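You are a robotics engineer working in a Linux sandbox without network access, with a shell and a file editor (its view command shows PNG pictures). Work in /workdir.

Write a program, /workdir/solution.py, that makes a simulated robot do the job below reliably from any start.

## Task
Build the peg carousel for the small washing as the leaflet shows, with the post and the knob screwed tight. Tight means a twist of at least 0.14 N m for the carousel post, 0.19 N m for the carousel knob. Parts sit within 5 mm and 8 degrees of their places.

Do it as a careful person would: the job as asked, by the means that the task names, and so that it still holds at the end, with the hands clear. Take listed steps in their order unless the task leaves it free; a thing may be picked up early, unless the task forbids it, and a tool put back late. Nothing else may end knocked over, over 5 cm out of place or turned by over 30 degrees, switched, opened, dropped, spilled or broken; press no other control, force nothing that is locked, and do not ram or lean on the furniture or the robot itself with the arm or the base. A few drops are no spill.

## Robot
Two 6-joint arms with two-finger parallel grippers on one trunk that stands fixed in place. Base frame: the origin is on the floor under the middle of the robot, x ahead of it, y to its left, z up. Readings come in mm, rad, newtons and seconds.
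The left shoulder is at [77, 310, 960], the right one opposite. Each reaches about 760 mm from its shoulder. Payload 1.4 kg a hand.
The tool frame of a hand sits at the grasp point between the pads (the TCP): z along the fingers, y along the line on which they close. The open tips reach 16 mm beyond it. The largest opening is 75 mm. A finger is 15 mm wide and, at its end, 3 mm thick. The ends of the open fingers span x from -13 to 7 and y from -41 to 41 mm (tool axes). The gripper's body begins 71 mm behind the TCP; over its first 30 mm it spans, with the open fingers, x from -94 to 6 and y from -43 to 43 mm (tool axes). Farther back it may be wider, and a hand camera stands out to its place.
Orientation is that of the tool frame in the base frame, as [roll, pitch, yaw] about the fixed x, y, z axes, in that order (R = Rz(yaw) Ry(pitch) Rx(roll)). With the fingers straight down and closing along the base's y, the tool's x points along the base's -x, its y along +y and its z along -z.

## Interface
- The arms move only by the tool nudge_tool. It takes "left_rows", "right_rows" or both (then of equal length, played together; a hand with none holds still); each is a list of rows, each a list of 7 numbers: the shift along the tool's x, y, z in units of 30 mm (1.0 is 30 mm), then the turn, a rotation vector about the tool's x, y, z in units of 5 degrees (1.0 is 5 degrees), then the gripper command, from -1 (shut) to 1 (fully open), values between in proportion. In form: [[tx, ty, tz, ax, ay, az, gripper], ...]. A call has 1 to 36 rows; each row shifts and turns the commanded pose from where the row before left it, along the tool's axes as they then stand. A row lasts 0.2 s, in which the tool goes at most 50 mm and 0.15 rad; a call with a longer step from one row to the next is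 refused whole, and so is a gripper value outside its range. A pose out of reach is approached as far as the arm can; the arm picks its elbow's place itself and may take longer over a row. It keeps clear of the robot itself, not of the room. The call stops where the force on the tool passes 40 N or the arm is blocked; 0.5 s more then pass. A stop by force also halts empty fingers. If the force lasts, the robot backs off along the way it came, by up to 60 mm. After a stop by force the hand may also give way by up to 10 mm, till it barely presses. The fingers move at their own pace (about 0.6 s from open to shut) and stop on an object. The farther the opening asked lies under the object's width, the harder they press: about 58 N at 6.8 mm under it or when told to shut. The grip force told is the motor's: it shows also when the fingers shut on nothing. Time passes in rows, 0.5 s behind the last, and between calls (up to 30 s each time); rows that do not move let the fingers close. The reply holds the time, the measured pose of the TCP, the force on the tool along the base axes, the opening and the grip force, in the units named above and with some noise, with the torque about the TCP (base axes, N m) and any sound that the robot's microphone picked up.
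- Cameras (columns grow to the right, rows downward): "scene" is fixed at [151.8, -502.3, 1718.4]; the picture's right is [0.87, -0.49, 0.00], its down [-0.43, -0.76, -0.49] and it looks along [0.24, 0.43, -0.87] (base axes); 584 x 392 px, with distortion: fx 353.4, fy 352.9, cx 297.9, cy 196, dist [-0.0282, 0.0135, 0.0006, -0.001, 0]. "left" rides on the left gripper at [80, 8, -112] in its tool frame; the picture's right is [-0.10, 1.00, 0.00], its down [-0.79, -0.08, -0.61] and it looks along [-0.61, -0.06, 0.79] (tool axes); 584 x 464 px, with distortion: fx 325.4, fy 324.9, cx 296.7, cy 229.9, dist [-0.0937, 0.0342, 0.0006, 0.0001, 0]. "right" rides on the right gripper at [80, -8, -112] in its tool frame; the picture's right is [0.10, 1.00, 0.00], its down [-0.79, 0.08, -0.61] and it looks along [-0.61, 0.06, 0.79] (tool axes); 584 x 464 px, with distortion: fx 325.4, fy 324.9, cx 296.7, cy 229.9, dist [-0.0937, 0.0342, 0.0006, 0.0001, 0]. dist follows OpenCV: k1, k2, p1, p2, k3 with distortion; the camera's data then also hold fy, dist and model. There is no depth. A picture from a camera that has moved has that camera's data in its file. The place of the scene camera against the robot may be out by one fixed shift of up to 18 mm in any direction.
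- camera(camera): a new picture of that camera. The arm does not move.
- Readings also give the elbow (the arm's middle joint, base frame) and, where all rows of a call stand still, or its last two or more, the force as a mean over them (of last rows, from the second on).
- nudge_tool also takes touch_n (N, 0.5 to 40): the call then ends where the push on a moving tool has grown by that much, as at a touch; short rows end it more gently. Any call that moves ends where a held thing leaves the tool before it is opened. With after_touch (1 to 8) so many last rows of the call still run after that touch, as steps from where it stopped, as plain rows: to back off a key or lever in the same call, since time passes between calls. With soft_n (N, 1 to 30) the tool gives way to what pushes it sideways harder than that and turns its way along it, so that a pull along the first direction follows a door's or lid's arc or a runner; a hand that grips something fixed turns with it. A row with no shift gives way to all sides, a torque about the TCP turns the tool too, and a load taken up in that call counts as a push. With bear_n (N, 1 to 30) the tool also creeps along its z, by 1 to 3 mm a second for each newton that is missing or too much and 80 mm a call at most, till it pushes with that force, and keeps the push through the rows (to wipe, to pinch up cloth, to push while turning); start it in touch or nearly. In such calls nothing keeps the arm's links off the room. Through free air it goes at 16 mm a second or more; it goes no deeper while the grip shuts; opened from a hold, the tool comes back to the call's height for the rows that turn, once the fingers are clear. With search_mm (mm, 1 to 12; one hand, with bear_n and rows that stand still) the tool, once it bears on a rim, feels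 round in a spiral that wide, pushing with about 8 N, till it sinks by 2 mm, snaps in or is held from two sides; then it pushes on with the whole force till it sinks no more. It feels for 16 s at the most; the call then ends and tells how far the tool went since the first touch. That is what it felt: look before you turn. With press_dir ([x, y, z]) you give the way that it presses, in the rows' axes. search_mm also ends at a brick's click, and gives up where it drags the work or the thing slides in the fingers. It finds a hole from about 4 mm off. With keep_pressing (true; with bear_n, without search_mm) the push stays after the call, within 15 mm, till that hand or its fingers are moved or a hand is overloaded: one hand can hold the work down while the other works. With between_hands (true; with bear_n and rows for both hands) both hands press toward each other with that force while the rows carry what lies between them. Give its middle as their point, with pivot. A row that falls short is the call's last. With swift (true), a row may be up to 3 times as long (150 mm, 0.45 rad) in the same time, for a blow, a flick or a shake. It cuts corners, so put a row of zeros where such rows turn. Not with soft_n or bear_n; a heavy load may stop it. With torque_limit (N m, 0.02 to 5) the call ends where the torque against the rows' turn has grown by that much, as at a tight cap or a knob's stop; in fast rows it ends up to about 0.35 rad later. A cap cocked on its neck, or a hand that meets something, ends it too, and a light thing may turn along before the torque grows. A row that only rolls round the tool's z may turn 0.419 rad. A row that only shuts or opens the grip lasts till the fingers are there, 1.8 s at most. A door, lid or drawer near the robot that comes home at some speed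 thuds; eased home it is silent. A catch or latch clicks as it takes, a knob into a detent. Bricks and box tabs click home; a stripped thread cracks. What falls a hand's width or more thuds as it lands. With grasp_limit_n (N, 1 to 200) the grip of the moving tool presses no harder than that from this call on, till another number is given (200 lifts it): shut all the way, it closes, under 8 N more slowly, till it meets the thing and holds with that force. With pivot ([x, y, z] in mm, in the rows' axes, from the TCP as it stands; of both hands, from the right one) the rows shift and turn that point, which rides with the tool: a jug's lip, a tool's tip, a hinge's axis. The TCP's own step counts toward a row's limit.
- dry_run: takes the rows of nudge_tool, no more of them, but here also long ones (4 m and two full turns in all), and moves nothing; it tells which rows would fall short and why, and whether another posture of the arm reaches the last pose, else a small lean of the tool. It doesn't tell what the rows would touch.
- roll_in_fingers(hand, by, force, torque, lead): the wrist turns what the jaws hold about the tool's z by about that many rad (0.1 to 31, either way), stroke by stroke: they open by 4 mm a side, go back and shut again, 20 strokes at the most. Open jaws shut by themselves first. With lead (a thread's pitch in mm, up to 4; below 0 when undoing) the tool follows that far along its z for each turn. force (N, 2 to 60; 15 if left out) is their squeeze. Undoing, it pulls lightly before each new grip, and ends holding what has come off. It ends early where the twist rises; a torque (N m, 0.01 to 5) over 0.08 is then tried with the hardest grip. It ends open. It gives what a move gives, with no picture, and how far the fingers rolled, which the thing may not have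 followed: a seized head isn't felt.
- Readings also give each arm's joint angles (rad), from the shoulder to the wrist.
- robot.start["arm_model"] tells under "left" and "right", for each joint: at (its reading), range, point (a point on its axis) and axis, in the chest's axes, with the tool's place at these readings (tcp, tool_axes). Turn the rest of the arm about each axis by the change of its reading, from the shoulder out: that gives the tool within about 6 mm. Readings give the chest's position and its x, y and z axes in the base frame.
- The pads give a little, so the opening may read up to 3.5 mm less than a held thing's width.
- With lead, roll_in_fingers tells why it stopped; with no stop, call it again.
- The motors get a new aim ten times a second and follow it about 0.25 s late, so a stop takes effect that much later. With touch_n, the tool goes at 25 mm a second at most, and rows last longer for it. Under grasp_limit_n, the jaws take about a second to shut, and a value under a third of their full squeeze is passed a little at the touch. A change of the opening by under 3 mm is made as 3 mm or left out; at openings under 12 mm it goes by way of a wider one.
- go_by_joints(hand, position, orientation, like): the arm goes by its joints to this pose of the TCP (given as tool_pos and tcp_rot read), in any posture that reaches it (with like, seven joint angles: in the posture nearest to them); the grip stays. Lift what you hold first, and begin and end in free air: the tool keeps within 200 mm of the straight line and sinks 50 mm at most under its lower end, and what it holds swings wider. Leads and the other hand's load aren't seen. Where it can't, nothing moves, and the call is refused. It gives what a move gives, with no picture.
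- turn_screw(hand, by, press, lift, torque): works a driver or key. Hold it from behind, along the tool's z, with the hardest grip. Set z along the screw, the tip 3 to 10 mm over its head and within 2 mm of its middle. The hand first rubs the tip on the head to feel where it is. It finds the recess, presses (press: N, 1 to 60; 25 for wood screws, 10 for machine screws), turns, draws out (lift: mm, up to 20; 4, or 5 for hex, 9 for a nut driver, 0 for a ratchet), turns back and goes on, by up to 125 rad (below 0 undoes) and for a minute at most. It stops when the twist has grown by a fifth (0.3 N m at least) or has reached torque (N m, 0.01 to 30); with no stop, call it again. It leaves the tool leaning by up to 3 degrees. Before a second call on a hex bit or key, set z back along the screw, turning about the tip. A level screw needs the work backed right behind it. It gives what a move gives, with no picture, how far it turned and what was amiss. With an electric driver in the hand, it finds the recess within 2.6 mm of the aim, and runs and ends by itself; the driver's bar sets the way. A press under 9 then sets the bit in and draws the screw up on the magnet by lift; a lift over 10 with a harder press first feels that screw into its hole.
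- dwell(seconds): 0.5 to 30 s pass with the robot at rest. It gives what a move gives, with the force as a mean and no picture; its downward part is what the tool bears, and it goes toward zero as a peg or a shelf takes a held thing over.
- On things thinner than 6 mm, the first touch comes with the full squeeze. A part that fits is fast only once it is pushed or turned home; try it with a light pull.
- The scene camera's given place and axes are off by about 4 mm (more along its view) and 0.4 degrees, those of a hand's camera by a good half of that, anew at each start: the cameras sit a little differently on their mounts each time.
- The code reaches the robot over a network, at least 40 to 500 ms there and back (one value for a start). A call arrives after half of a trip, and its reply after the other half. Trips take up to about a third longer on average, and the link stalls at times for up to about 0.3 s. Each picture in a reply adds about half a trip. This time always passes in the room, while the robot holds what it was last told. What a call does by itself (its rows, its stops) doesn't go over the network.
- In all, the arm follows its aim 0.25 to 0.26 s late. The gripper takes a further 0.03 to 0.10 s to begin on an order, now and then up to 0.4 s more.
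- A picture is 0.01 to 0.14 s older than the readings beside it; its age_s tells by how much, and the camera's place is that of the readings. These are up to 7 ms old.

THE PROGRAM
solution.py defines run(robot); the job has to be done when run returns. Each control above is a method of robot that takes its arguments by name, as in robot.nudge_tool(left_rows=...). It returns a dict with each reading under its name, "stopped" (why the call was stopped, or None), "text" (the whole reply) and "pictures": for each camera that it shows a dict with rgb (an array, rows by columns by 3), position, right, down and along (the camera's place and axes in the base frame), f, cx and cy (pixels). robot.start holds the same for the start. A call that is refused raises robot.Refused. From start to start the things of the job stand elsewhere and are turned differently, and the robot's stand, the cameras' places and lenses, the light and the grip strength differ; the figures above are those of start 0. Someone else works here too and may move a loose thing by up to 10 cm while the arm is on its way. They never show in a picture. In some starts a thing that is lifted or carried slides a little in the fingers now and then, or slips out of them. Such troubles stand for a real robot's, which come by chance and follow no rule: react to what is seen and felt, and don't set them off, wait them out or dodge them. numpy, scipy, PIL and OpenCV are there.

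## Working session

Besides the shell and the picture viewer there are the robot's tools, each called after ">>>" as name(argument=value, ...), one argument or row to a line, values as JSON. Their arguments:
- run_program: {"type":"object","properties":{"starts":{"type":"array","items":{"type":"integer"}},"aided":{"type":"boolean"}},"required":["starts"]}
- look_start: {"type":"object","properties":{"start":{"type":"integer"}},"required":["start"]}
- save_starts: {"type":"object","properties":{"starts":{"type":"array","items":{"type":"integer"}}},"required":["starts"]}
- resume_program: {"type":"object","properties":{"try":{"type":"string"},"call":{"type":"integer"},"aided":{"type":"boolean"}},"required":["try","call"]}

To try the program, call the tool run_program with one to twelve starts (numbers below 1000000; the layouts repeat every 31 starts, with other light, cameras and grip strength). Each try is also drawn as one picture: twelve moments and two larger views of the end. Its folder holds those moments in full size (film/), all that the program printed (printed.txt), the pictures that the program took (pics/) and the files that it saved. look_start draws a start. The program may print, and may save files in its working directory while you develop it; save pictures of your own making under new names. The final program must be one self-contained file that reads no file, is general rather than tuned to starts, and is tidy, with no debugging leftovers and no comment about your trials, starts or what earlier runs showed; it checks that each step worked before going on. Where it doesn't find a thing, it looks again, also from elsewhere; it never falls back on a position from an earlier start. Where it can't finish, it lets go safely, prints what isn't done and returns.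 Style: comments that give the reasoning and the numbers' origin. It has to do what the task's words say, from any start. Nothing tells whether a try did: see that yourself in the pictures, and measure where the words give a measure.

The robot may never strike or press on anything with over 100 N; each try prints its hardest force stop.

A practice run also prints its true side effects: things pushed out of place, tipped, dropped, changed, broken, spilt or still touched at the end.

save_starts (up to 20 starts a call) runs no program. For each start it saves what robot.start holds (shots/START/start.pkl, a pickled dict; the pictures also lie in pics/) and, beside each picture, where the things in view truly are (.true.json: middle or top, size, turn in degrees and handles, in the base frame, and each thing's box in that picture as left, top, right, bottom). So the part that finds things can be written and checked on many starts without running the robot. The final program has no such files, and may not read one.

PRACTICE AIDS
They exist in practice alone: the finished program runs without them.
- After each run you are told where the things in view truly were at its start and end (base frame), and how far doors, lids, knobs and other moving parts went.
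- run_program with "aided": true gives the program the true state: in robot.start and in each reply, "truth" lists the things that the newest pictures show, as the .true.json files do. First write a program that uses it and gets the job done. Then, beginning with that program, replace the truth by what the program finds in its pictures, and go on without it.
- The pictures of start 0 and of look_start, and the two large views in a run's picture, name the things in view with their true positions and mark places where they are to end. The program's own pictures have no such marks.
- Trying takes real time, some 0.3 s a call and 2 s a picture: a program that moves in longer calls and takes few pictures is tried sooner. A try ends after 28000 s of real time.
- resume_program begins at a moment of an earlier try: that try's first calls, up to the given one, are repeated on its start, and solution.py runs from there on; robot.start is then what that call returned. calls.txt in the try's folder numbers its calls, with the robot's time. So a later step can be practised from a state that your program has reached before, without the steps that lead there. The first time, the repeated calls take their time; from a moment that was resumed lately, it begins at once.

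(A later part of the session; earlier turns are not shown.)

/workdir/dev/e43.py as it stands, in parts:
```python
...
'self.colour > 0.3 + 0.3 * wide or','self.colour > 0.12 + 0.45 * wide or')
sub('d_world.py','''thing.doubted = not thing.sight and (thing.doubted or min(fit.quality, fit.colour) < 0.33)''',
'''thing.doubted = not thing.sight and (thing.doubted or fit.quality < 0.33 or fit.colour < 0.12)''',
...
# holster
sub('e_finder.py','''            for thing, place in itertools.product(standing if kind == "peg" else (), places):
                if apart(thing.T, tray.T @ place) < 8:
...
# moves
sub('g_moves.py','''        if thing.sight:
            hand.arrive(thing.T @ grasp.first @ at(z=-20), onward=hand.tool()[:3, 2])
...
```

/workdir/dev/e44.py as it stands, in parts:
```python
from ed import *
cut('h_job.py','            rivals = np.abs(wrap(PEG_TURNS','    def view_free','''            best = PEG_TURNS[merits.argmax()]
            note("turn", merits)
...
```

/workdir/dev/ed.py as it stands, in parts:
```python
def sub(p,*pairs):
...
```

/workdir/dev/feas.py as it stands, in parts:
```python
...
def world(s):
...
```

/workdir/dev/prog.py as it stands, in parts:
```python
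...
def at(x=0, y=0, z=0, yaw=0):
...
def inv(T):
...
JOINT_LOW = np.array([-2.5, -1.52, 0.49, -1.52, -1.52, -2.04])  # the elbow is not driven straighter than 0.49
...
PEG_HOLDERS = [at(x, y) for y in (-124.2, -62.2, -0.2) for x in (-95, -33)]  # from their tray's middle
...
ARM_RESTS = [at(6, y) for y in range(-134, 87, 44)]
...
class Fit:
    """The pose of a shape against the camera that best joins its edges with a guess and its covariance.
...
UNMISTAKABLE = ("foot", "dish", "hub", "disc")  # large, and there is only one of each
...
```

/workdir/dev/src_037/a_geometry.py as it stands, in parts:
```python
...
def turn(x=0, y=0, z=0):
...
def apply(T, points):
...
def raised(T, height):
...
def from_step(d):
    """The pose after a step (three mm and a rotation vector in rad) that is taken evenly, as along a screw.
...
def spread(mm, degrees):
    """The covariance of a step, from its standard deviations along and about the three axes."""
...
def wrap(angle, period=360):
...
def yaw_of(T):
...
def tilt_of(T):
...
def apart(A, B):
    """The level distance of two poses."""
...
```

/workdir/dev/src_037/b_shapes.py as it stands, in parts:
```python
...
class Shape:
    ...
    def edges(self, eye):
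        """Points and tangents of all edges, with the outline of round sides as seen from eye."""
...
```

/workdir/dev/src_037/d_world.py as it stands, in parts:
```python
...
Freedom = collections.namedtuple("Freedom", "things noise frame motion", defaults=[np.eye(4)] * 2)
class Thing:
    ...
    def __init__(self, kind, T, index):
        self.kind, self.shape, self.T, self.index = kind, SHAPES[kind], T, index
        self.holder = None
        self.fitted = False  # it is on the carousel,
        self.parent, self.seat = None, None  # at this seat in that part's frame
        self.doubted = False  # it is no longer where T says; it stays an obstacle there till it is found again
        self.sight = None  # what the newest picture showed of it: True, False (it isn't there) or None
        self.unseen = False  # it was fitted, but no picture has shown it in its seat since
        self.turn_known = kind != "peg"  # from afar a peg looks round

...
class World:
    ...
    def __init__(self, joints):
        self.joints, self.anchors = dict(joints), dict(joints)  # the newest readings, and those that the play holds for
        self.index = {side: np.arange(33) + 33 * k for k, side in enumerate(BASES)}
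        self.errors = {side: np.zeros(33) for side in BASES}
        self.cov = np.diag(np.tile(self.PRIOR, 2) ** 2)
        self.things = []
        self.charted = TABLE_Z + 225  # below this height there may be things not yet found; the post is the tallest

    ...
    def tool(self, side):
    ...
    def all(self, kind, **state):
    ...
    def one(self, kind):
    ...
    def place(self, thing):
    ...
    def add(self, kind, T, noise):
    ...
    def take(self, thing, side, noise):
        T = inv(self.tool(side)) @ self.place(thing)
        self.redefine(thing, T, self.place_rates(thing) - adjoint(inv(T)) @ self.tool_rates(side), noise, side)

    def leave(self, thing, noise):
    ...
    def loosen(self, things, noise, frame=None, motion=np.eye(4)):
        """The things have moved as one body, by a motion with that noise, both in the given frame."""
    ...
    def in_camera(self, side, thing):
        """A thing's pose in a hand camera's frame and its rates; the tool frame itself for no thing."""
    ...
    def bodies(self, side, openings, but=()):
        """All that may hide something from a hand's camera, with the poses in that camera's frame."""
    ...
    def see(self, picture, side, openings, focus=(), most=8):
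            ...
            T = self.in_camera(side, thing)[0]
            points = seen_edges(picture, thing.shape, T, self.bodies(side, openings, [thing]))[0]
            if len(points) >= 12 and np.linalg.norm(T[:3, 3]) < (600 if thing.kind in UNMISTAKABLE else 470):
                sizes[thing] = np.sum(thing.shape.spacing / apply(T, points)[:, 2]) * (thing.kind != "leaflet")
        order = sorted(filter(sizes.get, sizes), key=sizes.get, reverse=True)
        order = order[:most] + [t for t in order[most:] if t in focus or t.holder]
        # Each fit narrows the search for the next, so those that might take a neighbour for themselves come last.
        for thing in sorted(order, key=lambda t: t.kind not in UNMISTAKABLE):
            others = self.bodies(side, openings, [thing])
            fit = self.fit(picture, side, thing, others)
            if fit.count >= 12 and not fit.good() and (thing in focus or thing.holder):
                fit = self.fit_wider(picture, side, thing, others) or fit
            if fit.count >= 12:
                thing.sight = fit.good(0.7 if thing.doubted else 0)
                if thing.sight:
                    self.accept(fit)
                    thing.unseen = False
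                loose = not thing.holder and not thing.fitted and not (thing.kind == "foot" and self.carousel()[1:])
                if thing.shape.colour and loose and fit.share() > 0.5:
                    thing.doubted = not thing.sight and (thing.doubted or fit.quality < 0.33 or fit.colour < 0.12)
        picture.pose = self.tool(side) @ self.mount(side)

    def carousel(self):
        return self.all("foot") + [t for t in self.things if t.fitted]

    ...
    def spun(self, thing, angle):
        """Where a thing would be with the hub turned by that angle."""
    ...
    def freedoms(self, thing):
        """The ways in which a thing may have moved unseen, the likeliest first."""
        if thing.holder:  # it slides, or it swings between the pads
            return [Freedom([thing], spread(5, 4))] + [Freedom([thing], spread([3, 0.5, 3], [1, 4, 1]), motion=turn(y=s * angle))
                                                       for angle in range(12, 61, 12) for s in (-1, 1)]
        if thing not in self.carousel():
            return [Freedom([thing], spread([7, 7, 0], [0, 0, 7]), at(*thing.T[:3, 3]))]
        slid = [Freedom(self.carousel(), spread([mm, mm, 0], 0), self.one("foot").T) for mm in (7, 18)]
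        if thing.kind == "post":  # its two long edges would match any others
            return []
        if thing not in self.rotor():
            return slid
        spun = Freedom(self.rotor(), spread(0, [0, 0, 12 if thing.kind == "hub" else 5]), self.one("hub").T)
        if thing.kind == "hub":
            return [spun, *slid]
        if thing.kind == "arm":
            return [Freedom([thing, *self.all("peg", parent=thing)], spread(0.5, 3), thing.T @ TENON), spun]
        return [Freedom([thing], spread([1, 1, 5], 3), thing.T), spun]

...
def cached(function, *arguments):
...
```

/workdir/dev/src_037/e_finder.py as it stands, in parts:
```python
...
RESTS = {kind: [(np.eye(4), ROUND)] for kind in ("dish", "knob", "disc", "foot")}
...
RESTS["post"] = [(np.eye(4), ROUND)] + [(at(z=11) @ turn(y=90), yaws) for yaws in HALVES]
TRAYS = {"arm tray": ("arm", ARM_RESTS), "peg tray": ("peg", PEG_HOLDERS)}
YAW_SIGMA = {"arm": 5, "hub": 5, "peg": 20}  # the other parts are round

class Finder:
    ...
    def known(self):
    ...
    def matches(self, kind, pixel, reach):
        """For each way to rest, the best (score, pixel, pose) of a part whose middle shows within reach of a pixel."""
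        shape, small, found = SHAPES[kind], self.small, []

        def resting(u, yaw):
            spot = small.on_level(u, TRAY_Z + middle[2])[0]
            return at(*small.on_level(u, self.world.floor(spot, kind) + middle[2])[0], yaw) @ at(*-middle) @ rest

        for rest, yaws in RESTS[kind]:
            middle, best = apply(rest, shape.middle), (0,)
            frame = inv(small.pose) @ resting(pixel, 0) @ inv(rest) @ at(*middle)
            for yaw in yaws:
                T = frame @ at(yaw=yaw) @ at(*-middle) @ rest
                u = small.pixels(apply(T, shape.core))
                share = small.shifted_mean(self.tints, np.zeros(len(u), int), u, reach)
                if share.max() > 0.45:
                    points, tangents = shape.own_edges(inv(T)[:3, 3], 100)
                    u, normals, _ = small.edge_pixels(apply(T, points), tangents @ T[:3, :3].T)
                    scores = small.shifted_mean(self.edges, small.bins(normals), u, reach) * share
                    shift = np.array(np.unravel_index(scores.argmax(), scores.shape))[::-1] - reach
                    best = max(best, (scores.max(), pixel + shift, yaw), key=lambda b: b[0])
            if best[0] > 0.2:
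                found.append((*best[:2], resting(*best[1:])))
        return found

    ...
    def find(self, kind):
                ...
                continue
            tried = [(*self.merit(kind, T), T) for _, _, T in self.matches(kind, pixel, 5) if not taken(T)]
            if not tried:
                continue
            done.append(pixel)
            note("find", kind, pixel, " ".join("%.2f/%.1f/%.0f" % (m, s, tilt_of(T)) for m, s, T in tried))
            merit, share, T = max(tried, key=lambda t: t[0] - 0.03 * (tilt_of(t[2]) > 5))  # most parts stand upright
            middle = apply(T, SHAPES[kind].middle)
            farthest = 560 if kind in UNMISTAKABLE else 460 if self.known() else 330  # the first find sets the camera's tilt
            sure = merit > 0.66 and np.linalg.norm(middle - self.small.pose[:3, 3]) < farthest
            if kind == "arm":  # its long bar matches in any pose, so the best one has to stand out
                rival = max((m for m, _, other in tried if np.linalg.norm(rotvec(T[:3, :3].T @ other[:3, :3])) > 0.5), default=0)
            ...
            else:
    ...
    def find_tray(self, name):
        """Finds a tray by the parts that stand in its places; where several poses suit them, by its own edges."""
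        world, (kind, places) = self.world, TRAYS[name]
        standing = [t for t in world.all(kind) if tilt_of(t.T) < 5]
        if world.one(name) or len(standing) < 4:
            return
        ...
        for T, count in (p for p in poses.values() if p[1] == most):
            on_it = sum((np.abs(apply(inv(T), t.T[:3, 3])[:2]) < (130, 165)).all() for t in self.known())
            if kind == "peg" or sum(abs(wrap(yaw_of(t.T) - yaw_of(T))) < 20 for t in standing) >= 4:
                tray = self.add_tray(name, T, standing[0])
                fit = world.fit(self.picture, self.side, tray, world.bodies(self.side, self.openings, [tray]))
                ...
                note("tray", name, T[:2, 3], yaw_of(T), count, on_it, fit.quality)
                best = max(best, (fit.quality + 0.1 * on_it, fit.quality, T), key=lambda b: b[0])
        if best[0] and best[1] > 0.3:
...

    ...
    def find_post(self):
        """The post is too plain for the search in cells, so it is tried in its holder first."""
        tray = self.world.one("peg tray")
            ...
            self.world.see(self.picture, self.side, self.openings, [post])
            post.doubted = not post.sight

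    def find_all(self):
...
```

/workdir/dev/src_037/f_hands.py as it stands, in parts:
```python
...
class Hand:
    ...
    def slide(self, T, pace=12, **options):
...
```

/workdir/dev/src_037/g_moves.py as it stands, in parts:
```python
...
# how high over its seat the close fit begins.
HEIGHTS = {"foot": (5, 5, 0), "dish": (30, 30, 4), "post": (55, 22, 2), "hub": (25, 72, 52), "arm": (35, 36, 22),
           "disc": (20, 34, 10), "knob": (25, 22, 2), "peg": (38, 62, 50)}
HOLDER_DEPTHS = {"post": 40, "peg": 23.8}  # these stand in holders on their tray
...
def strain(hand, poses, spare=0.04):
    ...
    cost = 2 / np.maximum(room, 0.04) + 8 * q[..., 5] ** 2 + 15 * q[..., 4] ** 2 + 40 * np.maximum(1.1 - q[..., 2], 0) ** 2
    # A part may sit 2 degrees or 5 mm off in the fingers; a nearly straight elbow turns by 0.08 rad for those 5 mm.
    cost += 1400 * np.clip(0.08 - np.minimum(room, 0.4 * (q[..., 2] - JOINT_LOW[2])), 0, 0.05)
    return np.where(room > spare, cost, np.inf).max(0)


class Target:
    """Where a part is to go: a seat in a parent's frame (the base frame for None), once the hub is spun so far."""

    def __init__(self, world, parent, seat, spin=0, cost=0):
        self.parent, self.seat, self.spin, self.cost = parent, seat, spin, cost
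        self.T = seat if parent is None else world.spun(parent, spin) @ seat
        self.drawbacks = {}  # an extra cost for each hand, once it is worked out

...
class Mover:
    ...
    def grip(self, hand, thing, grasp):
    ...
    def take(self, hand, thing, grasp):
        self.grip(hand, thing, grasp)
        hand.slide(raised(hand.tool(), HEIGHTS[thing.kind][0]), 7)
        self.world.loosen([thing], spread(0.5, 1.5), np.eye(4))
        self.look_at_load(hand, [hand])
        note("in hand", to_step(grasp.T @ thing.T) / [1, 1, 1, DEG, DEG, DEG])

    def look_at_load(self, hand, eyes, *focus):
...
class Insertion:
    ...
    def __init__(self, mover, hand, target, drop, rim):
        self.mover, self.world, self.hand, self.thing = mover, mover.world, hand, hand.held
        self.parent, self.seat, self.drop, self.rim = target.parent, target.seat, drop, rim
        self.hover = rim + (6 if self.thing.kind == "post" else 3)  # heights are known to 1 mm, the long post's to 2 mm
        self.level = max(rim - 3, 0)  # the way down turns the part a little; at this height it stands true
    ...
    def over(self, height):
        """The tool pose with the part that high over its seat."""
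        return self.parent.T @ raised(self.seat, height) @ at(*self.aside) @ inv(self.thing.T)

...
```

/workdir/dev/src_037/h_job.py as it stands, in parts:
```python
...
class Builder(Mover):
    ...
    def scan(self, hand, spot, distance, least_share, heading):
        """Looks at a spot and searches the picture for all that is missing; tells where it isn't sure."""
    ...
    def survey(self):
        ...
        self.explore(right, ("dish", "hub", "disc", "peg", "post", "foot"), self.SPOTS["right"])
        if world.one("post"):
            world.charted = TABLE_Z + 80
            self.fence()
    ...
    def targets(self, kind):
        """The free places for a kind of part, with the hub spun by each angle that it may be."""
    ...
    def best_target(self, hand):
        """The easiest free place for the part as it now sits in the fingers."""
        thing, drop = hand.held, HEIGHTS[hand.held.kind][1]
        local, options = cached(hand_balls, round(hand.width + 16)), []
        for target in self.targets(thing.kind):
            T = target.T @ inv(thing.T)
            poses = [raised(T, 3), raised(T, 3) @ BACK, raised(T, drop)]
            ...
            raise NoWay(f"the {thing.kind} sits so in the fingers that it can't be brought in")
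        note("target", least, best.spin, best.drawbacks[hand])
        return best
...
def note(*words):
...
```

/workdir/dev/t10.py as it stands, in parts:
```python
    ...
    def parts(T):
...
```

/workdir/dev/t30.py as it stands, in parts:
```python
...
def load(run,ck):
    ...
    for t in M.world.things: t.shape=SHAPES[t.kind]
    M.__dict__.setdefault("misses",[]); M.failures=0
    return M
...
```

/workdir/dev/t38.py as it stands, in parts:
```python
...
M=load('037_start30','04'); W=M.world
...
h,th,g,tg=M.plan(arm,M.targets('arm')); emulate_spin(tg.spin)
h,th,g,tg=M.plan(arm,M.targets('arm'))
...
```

View /workdir/v/b.png

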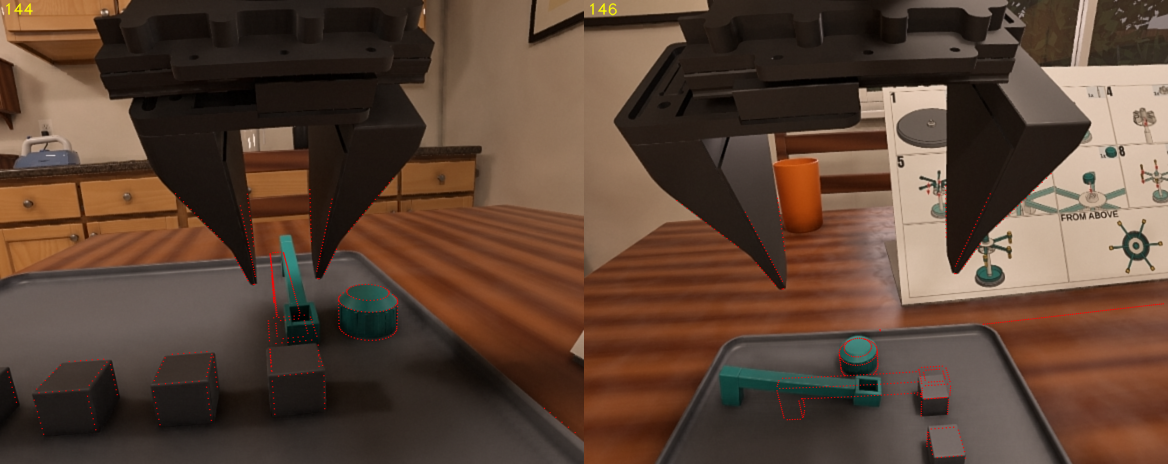

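View /workdir/v/a.png

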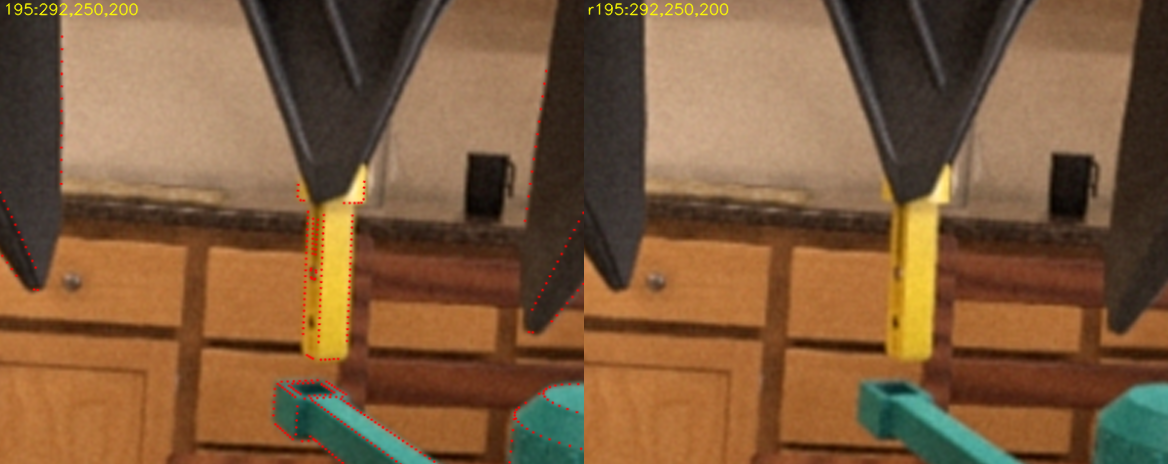

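```bash
cd /workdir/dev; export OMP_NUM_THREADS=1; grep -n "TRAYS" src/*.py | cut -c1-150; cat > e45.py <<'EOF'
from ed import *
sub('e_finder.py','''TRAYS = {"arm tray": ("arm", ARM_RESTS), "peg tray": ("peg", PEG_HOLDERS)}
''','''# For each tray: the parts that stand on it in rows, their places, and where its single parts lie (from its middle).
TRAYS = {"arm tray": ("arm", ARM_RESTS, {"knob": at(1, 135)}),
         "peg tray": ("peg", PEG_HOLDERS, {"dish": at(-40, 97), "hub": at(68, -99), "disc": at(68, 15.5)})}
''',
'''        for rest, yaws in RESTS[kind]:
''','''        # The post can't fall out of its deep holder, and lying it would match many a bright edge.
        for rest, yaws in RESTS[kind][:1 if kind == "post" and kind not in self.world.handled else None]:
''',
'''        """Finds a tray by the parts that stand in its places; where several poses suit them, by its own edges."""
        world, (kind, places) = self.world, TRAYS[name]
''','''        """Finds a tray by its rows of parts. Several poses may suit these; the single parts tell which, or else its edges."""
        world, (kind, places, singles) = self.world, TRAYS[name]
''',
'''            on_it = sum((np.abs(apply(inv(T), t.T[:3, 3])[:2]) < (130, 165)).all() for t in self.known())
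            if kind == "peg" or sum(abs(wrap(yaw_of(t.T) - yaw_of(T))) < 20 for t in standing) >= 4:
''','''            on_it = sum(apart(t.T, T @ singles[t.kind]) < 22 for t in self.known() if t.kind in singles)
            aligned = kind == "peg" or sum(abs(wrap(yaw_of(t.T) - yaw_of(T))) < 20 for t in standing) >= 4
            if aligned and (on_it or self.least_share < 0.7):
''','fit.quality + 0.1 * on_it','fit.quality + on_it',
'''        """The post is too plain for the search in cells, so it is tried in its holder first."""''','''        """The post is too plain for the search in cells, so it counts as in its holder till a picture denies it."""''',
'''            post.doubted = not post.sight
''','''            post.unseen = not post.sight
''')
sub('d_world.py','''        self.unseen = False  # it was fitted, but no picture has shown it in its seat since
''','''        self.unseen = False  # it should be where T says, but no picture has shown it there
''','''        self.things = []
        self.charted''','''        self.things, self.handled = [], set()  # and the kinds that a hand has held
        self.charted''',
'''        T = inv(self.tool(side)) @ self.place(thing)
''','''        T = inv(self.tool(side)) @ self.place(thing)
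        self.handled.add(thing.kind)
''',
'''            others = self.bodies(side, openings, [thing])
            fit = self.fit(picture, side, thing, others)
''','''            others = self.bodies(side, openings, [thing])
            if thing.kind == "post" and thing.holder == side:
                self.follow_slide(picture, thing, others)
            fit = self.fit(picture, side, thing, others)
''',
'''    def carousel(self):
''','''    def follow_slide(self, picture, post, others):
        """The post's long edges match however far it has slid in the fingers; its shoulder adds 0.2 where it truly is."""
        T, rates = self.in_camera(post.holder, post)
        slides, cov = [at(z=-z) for z in range(0, 41, 5)], rates @ self.cov @ rates.T + spread([0, 0, 1.5], 0)
        merits = [Fit(picture, post.shape, T @ slide, cov, others).quality for slide in slides]
        note("slide", np.array(merits))
        if max(merits) > merits[0] + 0.09:
            self.loosen([post], spread([0.3, 0.3, 4], 0.3), post.T, slides[np.argmax(merits)])

    def carousel(self):
''',
'''            return [Freedom([thing], spread([7, 7, 0], [0, 0, 7]), at(*thing.T[:3, 3]))]
''','''            return [Freedom([thing], noise, at(*thing.T[:3, 3])) for noise in (spread([7, 7, 0], [0, 0, 7]), spread(4, 2))]
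''')
sub('g_moves.py','"post": (55, 22, 2)','"post": (60, 32, 2)',
'''    # A part may sit 2 degrees or 5 mm off in the fingers; a nearly straight elbow turns by 0.08 rad for those 5 mm.
    cost += 1400 * np.clip(0.08 - np.minimum(room, 0.4 * (q[..., 2] - JOINT_LOW[2])), 0, 0.05)
''','''    # A part may sit 2 degrees or 5 mm off in the fingers. That takes 0.08 rad of a joint's room, and more
    # where the elbow is nearly straight or the wrist is bent far aside.
    give = np.minimum(room * np.minimum(2 * np.cos(q[..., 4]), 1), 0.4 * (q[..., 2] - JOINT_LOW[2]))
    cost += 1400 * np.clip(0.08 - give, 0, 0.05)
''',
'''    def __init__(self, world, parent, seat, spin=0, cost=0):
        self.parent, self.seat, self.spin, self.cost = parent, seat, spin, cost
        self.T = seat if parent is None else world.spun(parent, spin) @ seat
''','''    def __init__(self, world, parent, seat, spin=0, cost=0, lean=0):
        self.parent, self.seat, self.spin, self.cost = parent, seat, spin, cost
        self.lean = turn(x=lean)  # the part goes in leaning, within the play of its fit
        self.T = seat if parent is None else world.spun(parent, spin) @ seat @ self.lean
''',
'''        self.grip(hand, thing, grasp)
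        hand.slide(raised(hand.tool(), HEIGHTS[thing.kind][0]), 7)
        self.world.loosen([thing], spread(0.5, 1.5), np.eye(4))
        self.look_at_load(hand, [hand])
''','''        free = thing.T[2, 3] + HEIGHTS[thing.kind][0]
        self.grip(hand, thing, grasp)
        hand.slide(raised(hand.tool(), HEIGHTS[thing.kind][0]), 7)
        self.world.loosen([thing], spread(0.5, 1.5), np.eye(4))
        self.look_at_load(hand, [hand])
        if thing.kind in HOLDER_DEPTHS and (slid := free - self.world.place(thing)[2, 3]) > 7:  # it would drag the tray along
            hand.slide(raised(hand.tool(), slid), 7)
''',
'''        self.parent, self.seat, self.drop, self.rim = target.parent, target.seat, drop, rim
''','''        self.parent, self.seat, self.lean, self.drop, self.rim = target.parent, target.seat, target.lean, drop, rim
''','@ at(*self.aside) @ inv(self.thing.T)','@ at(*self.aside) @ self.lean @ inv(self.thing.T)')
sub('h_job.py','''        if world.one("post"):
            world.charted''','''        for post in world.all("post", unseen=True):
            self.scan(right, post.T[:3, 3], 280, 0.8, None)
        if world.all("post", doubted=False):
            world.charted''',
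'''        local, options = cached(hand_balls, round(hand.width + 16)), []
        for target in self.targets(thing.kind):
''','''        local, options, targets = cached(hand_balls, round(hand.width + 16)), [], self.targets(thing.kind)
        if thing.kind == "arm":  # its tenon has 3 degrees of play, which may bring a socket within reach
            targets += [Target(self.world, t.parent, t.seat, 0, t.cost + 30 * abs(lean), lean)
                        for t in targets if not t.spin for lean in (-2.4, -1.2, 1.2, 2.4)]
        for target in targets:
''','''note("target", least, best.spin,''','''note("target", least, best.spin, tilt_of(best.lean),''')
EOF
python3 e45.py && python3 build.py && sed -i 's/M.__dict__.setdefault("misses",\[\]);/M.__dict__.setdefault("misses",[]); M.world.__dict__.setdefault("handled",set());/' t30.py && python3 t38.py; cat t32.py | head -40
```

```text
src/e_finder.py:16:TRAYS = {"arm tray": ("arm", ARM_RESTS), "peg tray": ("peg", PEG_HOLDERS)}
src/e_finder.py:140:        world, (kind, places) = self.world, TRAYS[name]
src/e_finder.py:197:                for name in TRAYS:
src/g_moves.py:358:        corners = np.concatenate([apply(t.T, t.shape.corners) for t in world.things if t.kind in TRAYS])
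src/h_job.py:27:        counts = {**KIT, **dict.fromkeys(TRAYS, 1)}
src/h_job.py:78:        far = max(apply(t.T, t.shape.corners)[:, 0].max() for t in world.things if t.kind in (*TRAYS, "foot"))
[[ -0.    -0.02  -1.   445.2 ]
 [ -1.     0.04   0.   559.23]
 [  0.04   1.    -0.02 768.71]
 [  0.     0.     0.     1.  ]]
 plan 142.49 ('left', 'arm', 'grasp', 24, 'spin', -30) 4
 plan 124.15 ('left', 'arm', 'grasp', 24, 'spin', 0) 4
base [ 60. 300. 960.] target [523. 291. 934.] 45.21892009724126
[ 18.  29. 139. -79. -62. -92.] 0.136 10.2
[ 23.  28. 142. -81. -68. -92.] 0.102 39.6
[ 18.  22. 138. -71. -62. -92.] 0.281 15.9
[ 18.  32. 139. -87. -62. -87.] -0.003 9.1
[ 23.  32. 142. -91. -67. -86.] -0.069 38.7
[ 18.  25. 139. -79. -62. -87.] 0.138 14.1
[-143.24  -87.09   28.07  -87.09  -87.09 -116.88] [143.24 116.88 173.61  87.09  87.09 116.88]
"""replays the survey pictures of earlier tapes through the present filter and tells its consistency with the truth"""
from dl import *; import glob,re,os,multiprocessing as mp
def data(d):
    c='/tmp/sv_%s.pkl'%os.path.basename(d)
    if not os.path.exists(c):
        n=[int(re.match(r'\[(\d+)',l)[1]) for l in open(d+'/log.txt') if 'SURVEY' in l]
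        if not n: return None
        f=open(d+'/tape.pkl','rb'); T=[pickle.load(f) for _ in range(n[0]+1)]; pickle.dump(T,open(c,'wb'))
    return pickle.load(open(c,'rb'))
def score(W,truth):
    TP=truth_poses(truth); rows=[]; res=[]; names=[]
    from scipy.optimize import linear_sum_assignment as lsa
    pairs=[]
    for kind in KIT:
        m=[t for k,T,t in TP if k==kind]; ths=W.all(kind,doubted=False)
        if m and ths: pairs+=[(ths[i],m[j]) for i,j in zip(*lsa(cdist([apply(t.T,(t.shape.low+t.shape.high)/2) for t in ths],[t['centre'] for t in m])**2))]
    for th,t in pairs:
        mid=(th.shape.low+th.shape.high)/2; c=apply(th.T,mid)
        if t['tilt']>5: continue
        J=(th.T[:3,:3]@np.c_[np.eye(3),-skew(mid)]@W.unit(th.index))[:2]; rows+=list(J); res+=list((c-t['centre'])[:2]); names.append(th.kind)
    if not rows: return 0,0,0,0
    J=np.array(rows); r=np.array(res); S=J@W.cov@J.T+0.12*np.eye(len(r))
    P=(r.reshape(-1,2)); return len(names),r@np.linalg.solve(S,r)/len(r),np.abs(P-np.median(P,0)).max(),np.linalg.norm(np.median(P,0))
def one(d,verbose=False):
    T=data(d)
    if T is None: return ''
    class Fake:
        start=T[0]
    rig=Rig(Fake()); W=rig.world; out=[]; truth={}
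    t0=time.time()
    for n,k,r in T[1:]:
        if not isinstance(r,dict): continue
        if n!='camera':
            rig.reply=r
            for s in BASES: W.follow(s,joints_for(s,read_pose(r,s)))
            continue
        side=k['camera']; p=dict(r['pictures'][side]); p['rgb']=cv2.imdecode(p['rgb'],1); P=Picture(p); rig.follow_camera(side,P)
        W.see(P,side,rig.openings(),most=30); Finder(W,P,side,rig.openings(),0.8).find_all(); tr=r['truth']
        if verbose: print(side,np.round(score(W,T[0]["truth"]),1),len(W.things),[t.kind for t in W.things if t.doubted],(W.errors[side][:9]/np.r_[[DEG]*6,1,1,1]).round(1))
    n,chi,rel,ab=score(W,tr if len(tr)>=len(T[0]['truth']) else T[0]['truth'])
```

```bash
cd /workdir/dev; export OMP_NUM_THREADS=1; sed -n 40,60p t32.py; cat >> t38.py <<'EOF'
th.T=inv(g.T)@from_step(np.array([-0.49,0.54,-0.52,2.25,0.05,-0.28])*[1,1,1,DEG,DEG,DEG]); th.holder=h.side; h.width=g.width
t0=time.time(); M.best_target(h); print(time.time()-t0)
EOF
python3 t38.py | tail -2
```

```text
    n,chi,rel,ab=score(W,tr if len(tr)>=len(T[0]['truth']) else T[0]['truth'])
    return '%s things %d chi %.1f rel %.1f abs %.0f doubted %d (%.0fs)'%(os.path.basename(d),len(W.things),chi,rel,ab,sum(t.doubted for t in W.things),time.time()-t0)
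if __name__=='__main__':
    ds=[d for a in sys.argv[1:] for d in sorted(glob.glob('/workdir/runs/%s*'%a)) if os.path.exists(d+'/tape.pkl')]
    if len(ds)==1: print(one(ds[0],True))
    else:
        with mp.Pool(2) as p:
            for s in p.imap(one,ds): s and print(s,flush=True)
 target 140.45 0 2.4 0
0.0447688102722168
```

```bash
cd /workdir/dev; export OMP_NUM_THREADS=1; python3 - <<'EOF'
s=open('t32.py').read()
s=s.replace("""    return '%s things""","""    loc=[apply(inv(W.one(a).T),W.one(b).T[:3,3]).round()[:2] if W.one(a) and W.one(b) else None for a,b in(('arm tray','knob'),('peg tray','dish'),('peg tray','post'))]
    return str(loc).replace('array','')+str([t.kind for t in W.things if t.unseen])+' %s things""")
open('t32.py','w').write(s)
EOF
timeout 570 python3 t32.py 037 036
```

```text
[([  1., 138.]), ([-40.,  97.]), ([ 85., 116.])][] 037_start10 things 20 chi 0.7 rel 3.4 abs 10 doubted 0 (43s)
[([  1., 134.]), ([-40.,  97.]), ([ 85., 116.])][] 037_start11 things 20 chi 1.8 rel 3.0 abs 10 doubted 0 (38s)
[([  1., 133.]), ([-40.,  97.]), ([ 85., 116.])]['post'] 037_start14 things 20 chi 0.7 rel 2.2 abs 11 doubted 0 (35s)
[([  1., 134.]), ([-40.,  97.]), ([ 85., 116.])]['post'] 037_start15 things 20 chi 0.6 rel 1.5 abs 1 doubted 0 (41s)
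[([  1., 133.]), ([-40.,  98.]), ([ 85., 116.])][] 037_start16 things 20 chi 0.6 rel 1.2 abs 6 doubted 0 (31s)
[([  1., 133.]), ([-40.,  97.]), ([ 85., 116.])][] 037_start17 things 20 chi 0.9 rel 1.5 abs 14 doubted 0 (29s)
[([  1., 134.]), ([-40.,  97.]), ([ 85., 116.])][] 037_start18 things 20 chi 0.4 rel 0.8 abs 2 doubted 0 (22s)
[([  1., 137.]), ([-40.,  97.]), ([ 85., 116.])][] 037_start30 things 20 chi 0.4 rel 1.4 abs 3 doubted 0 (26s)
[([  1., 137.]), ([-35.,  82.]), ([ 83., 116.])][] 036_start10 things 19 chi 10.9 rel 16.3 abs 26 doubted 0 (140s)
[([  1., 134.]), ([-40.,  97.]), ([ 85., 116.])][] 036_start14 things 20 chi 0.7 rel 3.1 abs 11 doubted 0 (34s)
[([  1., 135.]), ([-40.,  98.]), ([ 85., 116.])][] 036_start19 things 20 chi 1.4 rel 4.4 abs 23 doubted 0 (53s)
[([  1., 135.]), ([-38.,  98.]), ([ 85., 116.])]['post'] 036_start23 things 20 chi 1.0 rel 7.6 abs 18 doubted 0 (38s)
[([  1., 137.]), ([-40.,  97.]), ([ 85., 116.])]['post'] 036_start30 things 18 chi 0.3 rel 1.5 abs 5 doubted 0 (28s)
[([  1., 137.]), ([-40.,  97.]), ([ 85., 116.])]['post'] 036_start34 things 19 chi 0.5 rel 1.3 abs 7 doubted 0 (42s)
[([  1., 138.]), ([-40.,  97.]), ([ 85., 116.])]['post'] 036_start38 things 20 chi 0.7 rel 8.2 abs 5 doubted 0 (21s)
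[([  2., 138.]), None, None][] 036_start60 things 16 chi 0.8 rel 6.4 abs 4 doubted 0 (27s)
```

```bash
cd /workdir/dev; export OMP_NUM_THREADS=1; cat t33.py; timeout 280 python3 t33.py 036_start10 2>&1 | cut -c1-200 | head -60
```

```text
from t32 import *
import t32
acc=World.accept; TR=[None]
def accept(s,fit):
    before=score(s,TR[0]); acc(s,fit); a=score(s,TR[0])
    k=[n for n,sh in SHAPES.items() if sh is fit.shape]
    if k and (abs(a[1]-before[1])>0.25*before[1]+0.5 or fit.surprise(fit.step)>3.5): print('   ',k[0],'d %.0f q %.2f sur %.1f step %s chi %.1f -> %.1f rel %.1f'%(np.linalg.norm(fit.pose()[:3,3]),fit.quality,fit.surprise(fit.step),(fit.step/[1,1,1,DEG,DEG,DEG]).round(1),before[1],a[1],a[2]))
World.accept=accept
d=glob.glob('/workdir/runs/%s*'%sys.argv[1])[0]; TR[0]=data(d)[0]['truth']; print(one(d,True))
right [0 0 0 0] 0 [] [0. 0. 0. 0. 0. 0. 0. 0. 0.]
right [0 0 0 0] 0 [] [-0. -0. -0. -0. -0. -0.  0. -0.  0.]
right [0 0 0 0] 0 [] [-0. -0. -0. -0. -0. -0.  0. -0.  0.]
right [0 0 0 0] 0 [] [-0. -0. -0. -0. -0. -0.  0. -0.  0.]
    foot d 467 q 0.72 sur 3.7 step [ 8.7  4.  -8.3 -1.   3.5 -1.2] chi 15.5 -> 17.2 rel 0.0
right [ 1.  17.2  0.  30.5] 1 [] [  0.2  -0.4   0.4  -1.8  -0.9   1.7 -10.8  -2.1 -13.3]
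right [ 1.  23.5  0.  31. ] 1 [] [  0.6  -0.6   0.5  -1.6  -1.9   0.  -11.7   2.3 -15. ]
right [ 1.  23.8  0.  31. ] 1 [] [  0.6  -0.6   0.5  -1.6  -1.9   0.  -11.7   2.3 -15. ]
right [ 1.  24.1  0.  31. ] 1 [] [  0.6  -0.6   0.5  -1.6  -1.9  -0.  -11.7   2.4 -15. ]
right [ 4.  13.3  3.8 30.4] 4 [] [  0.6  -0.6   0.4  -1.6  -1.9  -0.  -12.3   2.1 -14.5]
right [ 4.  13.5  3.9 30.4] 4 [] [  0.6  -0.6   0.4  -1.6  -1.9  -0.  -12.3   2.1 -14.5]
right [ 4.  16.8  7.3 30.1] 4 [] [  0.7  -1.    0.1  -0.9  -2.   -0.8 -15.2   1.8 -16. ]
    peg d 390 q 0.70 sur 0.8 step [ -0.2   1.5  -0.1   0.   -0.  -13. ] chi 16.2 -> 23.6 rel 9.8
right [ 5.  23.7  9.8 29.3] 5 [] [  0.7  -1.2  -0.1  -0.5  -1.9  -0.6 -15.1   1.5 -17.2]
    peg d 439 q 0.60 sur 3.4 step [-2.9 -7.  -7.3 -0.5  0.7 -0.4] chi 23.7 -> 232.9 rel 56.4
    peg d 460 q 0.58 sur 1.3 step [-1.1 -0.9 -1.2 -0.1  0.1 -1.3] chi 232.9 -> 292.6 rel 56.6
    hub d 412 q 0.68 sur 4.2 step [ 6.8 -1.9 -9.3  0.3  0.1 -4.1] chi 18.0 -> 19.7 rel 7.6
right [ 8.  15.6  8.5 30. ] 10 [] [  0.6  -0.5  -1.1  -0.8  -2.   -0.2 -27.5  -3.  -11.2]
    foot d 460 q 0.67 sur 3.7 step [-3.4  7.4 -0.3  0.2  0.   0.6] chi 15.6 -> 16.0 rel 8.3
right [ 8.  17.2  8.3 30.2] 10 [] [  0.5  -0.9  -1.1  -0.5  -1.8  -0.1 -25.8  -2.7 -11.9]
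right [ 8.  18.7 10.3 29.3] 10 [] [  0.5  -0.6  -0.6  -1.6  -1.8  -0.3 -28.   -4.1  -8.3]
right [ 8.  19.9 11.4 28.8] 10 [] [  0.3  -0.7  -0.3  -2.   -1.7   0.1 -30.   -5.2  -6.6]
left [ 9.  17.7 20.3 28.6] 11 [] [-0.  -0.  -0.1 -0.5 -1.9  0.7 -0.1  0.4 -0.4]
left [14.  12.3 18.6 27.6] 18 [] [ -0.1  -0.3   0.   -0.3  -2.9  -2.2 -10.1  -0.4   0.2]
left [14.  11.9 13.  26.9] 18 [] [ -1.   -0.1  -0.3  -0.1  -2.5   0.  -19.7  -0.7  -1.7]
left [15.  10.9 16.3 26.1] 19 [] [ -1.2   0.3  -0.6  -0.2  -2.4   0.8 -25.1   0.4  -0.4]
[([  1., 137.]), ([-35.,  82.]), ([ 83., 116.])][] 036_start10 things 19 chi 10.9 rel 16.3 abs 26 doubted 0 (136s)
```

```bash
cd /workdir/dev; export OMP_NUM_THREADS=1; grep -n "farthest" src/e_finder.py; python3 - <<'EOF'
from ed import *
sub('e_finder.py','''            farthest = 560 if kind in UNMISTAKABLE else 460 if self.known() else 330  # the first find sets the camera's tilt
''','''            # The first find sets the camera's tilt, so it has to be a near one.
            farthest = (460 if self.known() else 330) + 90 * (kind in UNMISTAKABLE)
''')
EOF
python3 build.py; timeout 560 python3 t32.py 036_start10 036_start19 036_start23 036_start38 036_start60 037_start14 037_start17 037_start10 037_start11 037_start30
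```

```text
127:            farthest = 560 if kind in UNMISTAKABLE else 460 if self.known() else 330  # the first find sets the camera's tilt
128:            sure = merit > 0.66 and np.linalg.norm(middle - self.small.pose[:3, 3]) < farthest
[([  1., 137.]), ([-40.,  97.]), ([ 85., 116.])][] 036_start10 things 20 chi 4.9 rel 17.1 abs 32 doubted 0 (110s)
[([  1., 135.]), None, None][] 036_start19 things 9 chi 0.7 rel 1.2 abs 3 doubted 0 (122s)
[([  1., 137.]), None, None][] 036_start23 things 8 chi 1.0 rel 1.0 abs 6 doubted 0 (64s)
[([  1., 138.]), None, None][] 036_start38 things 9 chi 0.7 rel 4.1 abs 12 doubted 0 (49s)
[([  2., 138.]), None, None][] 036_start60 things 9 chi 1.0 rel 9.1 abs 9 doubted 0 (49s)
[([  1., 133.]), ([-40.,  98.]), ([ 85., 116.])]['post'] 037_start14 things 20 chi 1.2 rel 4.7 abs 16 doubted 0 (63s)
[([  1., 131.]), None, None][] 037_start17 things 9 chi 1.7 rel 10.9 abs 7 doubted 0 (100s)
[([  1., 138.]), None, None][] 037_start10 things 10 chi 4.1 rel 36.7 abs 2 doubted 0 (101s)
[([  1., 134.]), None, None][] 037_start11 things 9 chi 0.5 rel 3.1 abs 3 doubted 0 (58s)
[([  1., 137.]), None, None][] 037_start30 things 10 chi 0.3 rel 6.4 abs 4 doubted 0 (68s)
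```

```bash
cd /workdir/dev; export OMP_NUM_THREADS=1; python3 - <<'EOF'
from ed import *
sub('e_finder.py','''            # The first find sets the camera's tilt, so it has to be a near one.
            farthest = (460 if self.known() else 330) + 90 * (kind in UNMISTAKABLE)
            sure = merit > 0.66 and''','''            first = not self.known()  # it sets the camera's tilt, so more is asked of it
            farthest = 560 if kind in UNMISTAKABLE else 330 if first else 460
            sure = merit > 0.66 + 0.08 * (first and self.least_share > 0.7) and''')
EOF
python3 build.py; sed -n 124,132p src/e_finder.py; timeout 560 python3 t32.py 036_start10 036_start19 036_start23 036_start38 036_start60 037_start14 037_start17 037_start10 037_start11 037_start30
```

```text
            note("find", kind, pixel, " ".join("%.2f/%.1f/%.0f" % (m, s, tilt_of(T)) for m, s, T in tried))
            merit, share, T = max(tried, key=lambda t: t[0] - 0.03 * (tilt_of(t[2]) > 5))  # most parts stand upright
            middle = apply(T, SHAPES[kind].middle)
            first = not self.known()  # it sets the camera's tilt, so more is asked of it
            farthest = 560 if kind in UNMISTAKABLE else 330 if first else 460
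            sure = merit > 0.66 + 0.08 * (first and self.least_share > 0.7) and np.linalg.norm(middle - self.small.pose[:3, 3]) < farthest
            if kind == "arm":  # its long bar matches in any pose, so the best one has to stand out
                rival = max((m for m, _, other in tried if np.linalg.norm(rotvec(T[:3, :3].T @ other[:3, :3])) > 0.5), default=0)
                sure = sure and merit > max(0.77, rival + 0.06)
[([  1., 137.]), None, None][] 036_start10 things 10 chi 0.7 rel 6.7 abs 9 doubted 0 (164s)
[([  1., 135.]), ([-40.,  98.]), ([ 85., 116.])][] 036_start19 things 20 chi 1.4 rel 4.4 abs 23 doubted 0 (57s)
[([  1., 137.]), None, None][] 036_start23 things 8 chi 1.0 rel 1.0 abs 6 doubted 0 (70s)
[([  1., 138.]), ([-40.,  97.]), ([ 85., 116.])]['post'] 036_start38 things 20 chi 0.7 rel 8.2 abs 5 doubted 0 (23s)
[([  2., 138.]), None, None][] 036_start60 things 16 chi 0.8 rel 6.4 abs 4 doubted 0 (27s)
[([  1., 133.]), ([-40.,  97.]), ([ 85., 116.])]['post'] 037_start14 things 19 chi 0.6 rel 2.3 abs 10 doubted 0 (50s)
[([  1., 133.]), ([-40.,  97.]), ([ 85., 116.])][] 037_start17 things 20 chi 0.9 rel 1.5 abs 14 doubted 0 (31s)
[([  1., 138.]), None, None][] 037_start10 things 9 chi 0.7 rel 3.2 abs 2 doubted 0 (116s)
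[([  1., 134.]), ([-40.,  97.]), ([ 85., 116.])][] 037_start11 things 20 chi 1.8 rel 3.0 abs 10 doubted 0 (40s)
[([  1., 137.]), ([-40.,  97.]), ([ 85., 116.])][] 037_start30 things 19 chi 0.8 rel 3.3 abs 13 doubted 0 (42s)
```

```bash
cd /workdir/dev; export OMP_NUM_THREADS=1; python3 - <<'EOF'
from ed import *
sub('e_finder.py','''            first = not self.known()  # it sets the camera's tilt, so more is asked of it
            farthest = 560 if kind in UNMISTAKABLE else 330 if first else 460
            sure = merit > 0.66 + 0.08 * (first and self.least_share > 0.7) and''','''            farthest = 560 if kind in UNMISTAKABLE else 460 if self.known() else 330  # the first find sets the camera's tilt
            sure = merit > 0.66 and''')
EOF
python3 build.py; diff src_037/e_finder.py src/e_finder.py | head -50; rm -rf src_038; cp -r src src_038; (timeout 400 python3 mock.py 30 2>&1 | tail -4) & (timeout 400 python3 mock.py 14 2>&1 | tail -4); wait; cat /workdir/solution.py
```

```text
16c16,18
< TRAYS = {"arm tray": ("arm", ARM_RESTS), "peg tray": ("peg", PEG_HOLDERS)}
---
> # For each tray: the parts that stand on it in rows, their places, and where its single parts lie (from its middle).
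> TRAYS = {"arm tray": ("arm", ARM_RESTS, {"knob": at(1, 135)}),
>          "peg tray": ("peg", PEG_HOLDERS, {"dish": at(-40, 97), "hub": at(68, -99), "disc": at(68, 15.5)})}
53c55,56
<         for rest, yaws in RESTS[kind]:
---
>         # The post can't fall out of its deep holder, and lying it would match many a bright edge.
>         for rest, yaws in RESTS[kind][:1 if kind == "post" and kind not in self.world.handled else None]:
139,140c142,143
<         """Finds a tray by the parts that stand in its places; where several poses suit them, by its own edges."""
<         world, (kind, places) = self.world, TRAYS[name]
---
>         """Finds a tray by its rows of parts. Several poses may suit these; the single parts tell which, or else its edges."""
>         world, (kind, places, singles) = self.world, TRAYS[name]
158,159c161,163
<             on_it = sum((np.abs(apply(inv(T), t.T[:3, 3])[:2]) < (130, 165)).all() for t in self.known())
<             if kind == "peg" or sum(abs(wrap(yaw_of(t.T) - yaw_of(T))) < 20 for t in standing) >= 4:
---
>             on_it = sum(apart(t.T, T @ singles[t.kind]) < 22 for t in self.known() if t.kind in singles)
>             aligned = kind == "peg" or sum(abs(wrap(yaw_of(t.T) - yaw_of(T))) < 20 for t in standing) >= 4
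>             if aligned and (on_it or self.least_share < 0.7):
164c168
<                 best = max(best, (fit.quality + 0.1 * on_it, fit.quality, T), key=lambda b: b[0])
---
>                 best = max(best, (fit.quality + on_it, fit.quality, T), key=lambda b: b[0])
186c190
<         """The post is too plain for the search in cells, so it is tried in its holder first."""
---
>         """The post is too plain for the search in cells, so it counts as in its holder till a picture denies it."""
192c196
<             post.doubted = not post.sight
---
>             post.unseen = not post.sight
30 1739s robot 80s cpu 265 pics [] {}
14 1754s robot 83s cpu 270 pics [] {}
import sys; sys.path.insert(0,'/workdir/dev')
from hz import *
def run(robot): full(robot)
```

```bash
cd /workdir/runs/037_start15; head -c 1500 calls.txt; echo; ls pics | head -5; ls pics | wc -l; cat /workdir/dev/final.py; sed -n 1,25p /workdir/dev/dl.py; df -h /workdir | tail -1
```

```text
1 1.2 s go_by_joints
2 6.8 s nudge_tool
3 7.2 s camera
4 18.2 s nudge_tool
5 18.7 s camera
6 27.8 s nudge_tool
7 28.2 s camera
8 38.5 s nudge_tool
9 39.0 s camera
10 49.9 s nudge_tool
11 50.4 s camera
12 59.6 s nudge_tool
13 60.0 s camera
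14 70.4 s nudge_tool
15 70.9 s camera
16 79.7 s nudge_tool
17 80.1 s camera
18 83.2 s go_by_joints
19 87.8 s nudge_tool
20 88.3 s camera
21 94.7 s nudge_tool
22 95.1 s camera
23 108.2 s nudge_tool
24 108.7 s camera
25 118.8 s nudge_tool
26 119.2 s camera
27 124.1 s nudge_tool
28 124.5 s camera
29 145.8 s nudge_tool
30 151.1 s nudge_tool
31 151.6 s camera
32 153.2 s nudge_tool
33 154.4 s go_by_joints
34 156.0 s dwell
35 156.4 s camera
36 158.3 s nudge_tool
37 159.7 s nudge_tool
38 163.8 s nudge_tool
39 165.1 s nudge_tool
40 166.2 s nudge_tool
41 167.5 s nudge_tool
42 169.2 s nudge_tool
43 169.5 s camera
44 175.7 s nudge_tool
45 177.1 s nudge_tool
46 178.6 s nudge_tool
47 184.5 s nudge_tool
48 184.9 s camera
49 186.6 s nudge_tool
50 187.7 s go_by_joints
51 189.2 s dwell
52 189.6 s camera
53 191.6 s nudge_tool
54 192.9 s nudge_tool
55 195.0 s nudge_tool
56 195.4 s camera
57 201.8 s nudge_tool
58 209.3 s nudge_tool
59 209.7 s camera
60 210.4 s camera
61 212.3 s nudge_tool
62 213.6 s go_by_joints
63 215.1 s dwell
64 215.5 s camera
65 216.1 s camera
66 218.0 s nudge_tool
67 219.1 s go_by_joints
68 220.6 s dwell
69 221.0 s camera
70 221.6 s camera
71 223.4 s nudge_tool
72 224.6 s go_by_joints
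73 226.1 s dwell
74 226.5 s camera
75 228.1 s go_by_join
000_left.json
000_left.png
000_right.json
000_right.png
000_scene.json
300
"""prog.py without the notes -> /workdir/solution.py (or the path given)"""
import ast, sys, re
src=open('/workdir/dev/prog.py').read(); lines=src.split('\n'); drop=set()
for n in ast.walk(ast.parse(src)):
    if isinstance(n,ast.Expr) and isinstance(n.value,ast.Call) and getattr(n.value.func,'id','')=='note' or isinstance(n,ast.FunctionDef) and n.name=='note':
        drop|=set(range(n.lineno-1,n.end_lineno))
out='\n'.join(l for i,l in enumerate(lines) if i not in drop).rstrip()+'\n'
assert 'note(' not in out; compile(out,'s','exec')
open(sys.argv[1] if len(sys.argv)>1 else '/workdir/solution.py','w').write(out); print(len(out.split('\n')),'lines; longest',max(map(len,out.split('\n'))))
"""dev helpers: truth -> things, overlays"""
import pickle, json, time, sys
import numpy as np, cv2
import prog
from prog import *
from sheet import sheet
np.set_printoptions(precision=2,suppress=True,linewidth=170)
KIND={'carousel foot':'foot','drip dish':'dish','carousel hub':'hub','carousel arm':'arm','hanging peg':'peg','clamp disc':'disc','carousel knob':'knob','carousel post':'post'}
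def truth_poses(things):
    out=[]
    for t in things:
        k=KIND.get(t['name'])
        if k: out.append((k,at(t['centre'][0],t['centre'][1],t['foot_top_z'][0],t['yaw']),t))
    return out
def seed(world,things,sig=0.5):
    P=truth_poses(things); flat=lambda mm,d:spread([mm,mm,0.05],[0.03,0.03,d])
    for k,T,t in P:
        if k in ('knob','post'): continue
        if t['tilt']>45:
            T=at(*t['centre'],t['yaw'])@turn(x=90)@at(z=-17); world.add(k,T,spread(2,5))
        else: world.add(k,T,flat(sig,0.7))
    hub=world.one('hub').T; tray=world.add('peg tray',hub@at(-68,99),flat(1,0.7))
    post=world.add('post',tray.T@POST_HOLDER,spread([1.5,1.5,.1],[1,1,.01]))
    arms=[a for a in world.all('arm') if tilt_of(a.T)<5]; far=max(arms,key=lambda a:a.T[0,3])
    world.add('knob',far.T@at(-1.6,49.4),flat(2,.01))
/dev/vda        252G   16G   66G  19% /
```

```bash
cd /workdir/dev; python3 final.py; cp /workdir/solution.py /workdir/dev/final_038.py; sed -n 1,40p /workdir/solution.py; grep -n "open(\|import " /workdir/solution.py
```

```text
2666 lines; longest 147
"""Builds the peg carousel in the leaflet's order: dish, post, hub, arms, clamp disc, knob, pegs.

The fits leave 0.5 to 0.8 mm a side, while the hands lie some millimetres and degrees from where
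they are read. So the edges of the parts' known shapes are fitted to every picture of the hand
cameras, and one Kalman filter holds the places of all parts together with the errors of both arms.
Lengths are in mm; angles are in degrees where a name or a comment doesn't say rad.
"""
import collections
import contextlib
import copy
import functools
import itertools

import cv2
import numpy as np
from scipy.sparse.csgraph import dijkstra
from scipy.spatial import ConvexHull
from scipy.spatial.distance import cdist
from scipy.spatial.transform import Rotation


class Trouble(Exception):
    """A step did not work out."""


class NoWay(Trouble):
    """A pose can't be reached by a clear way; nothing has moved."""


# ------------------------------------------------------------------------------------- poses

UP = np.array([0.0, 0.0, 1.0])
DEG = np.pi / 180


def rot(v):
    return cv2.Rodrigues(np.array(v, float))[0]


def rotvec(R):
8:import collections
9:import contextlib
10:import copy
11:import functools
12:import itertools
14:import cv2
15:import numpy as np
16:from scipy.sparse.csgraph import dijkstra
17:from scipy.spatial import ConvexHull
18:from scipy.spatial.distance import cdist
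19:from scipy.spatial.transform import Rotation
```

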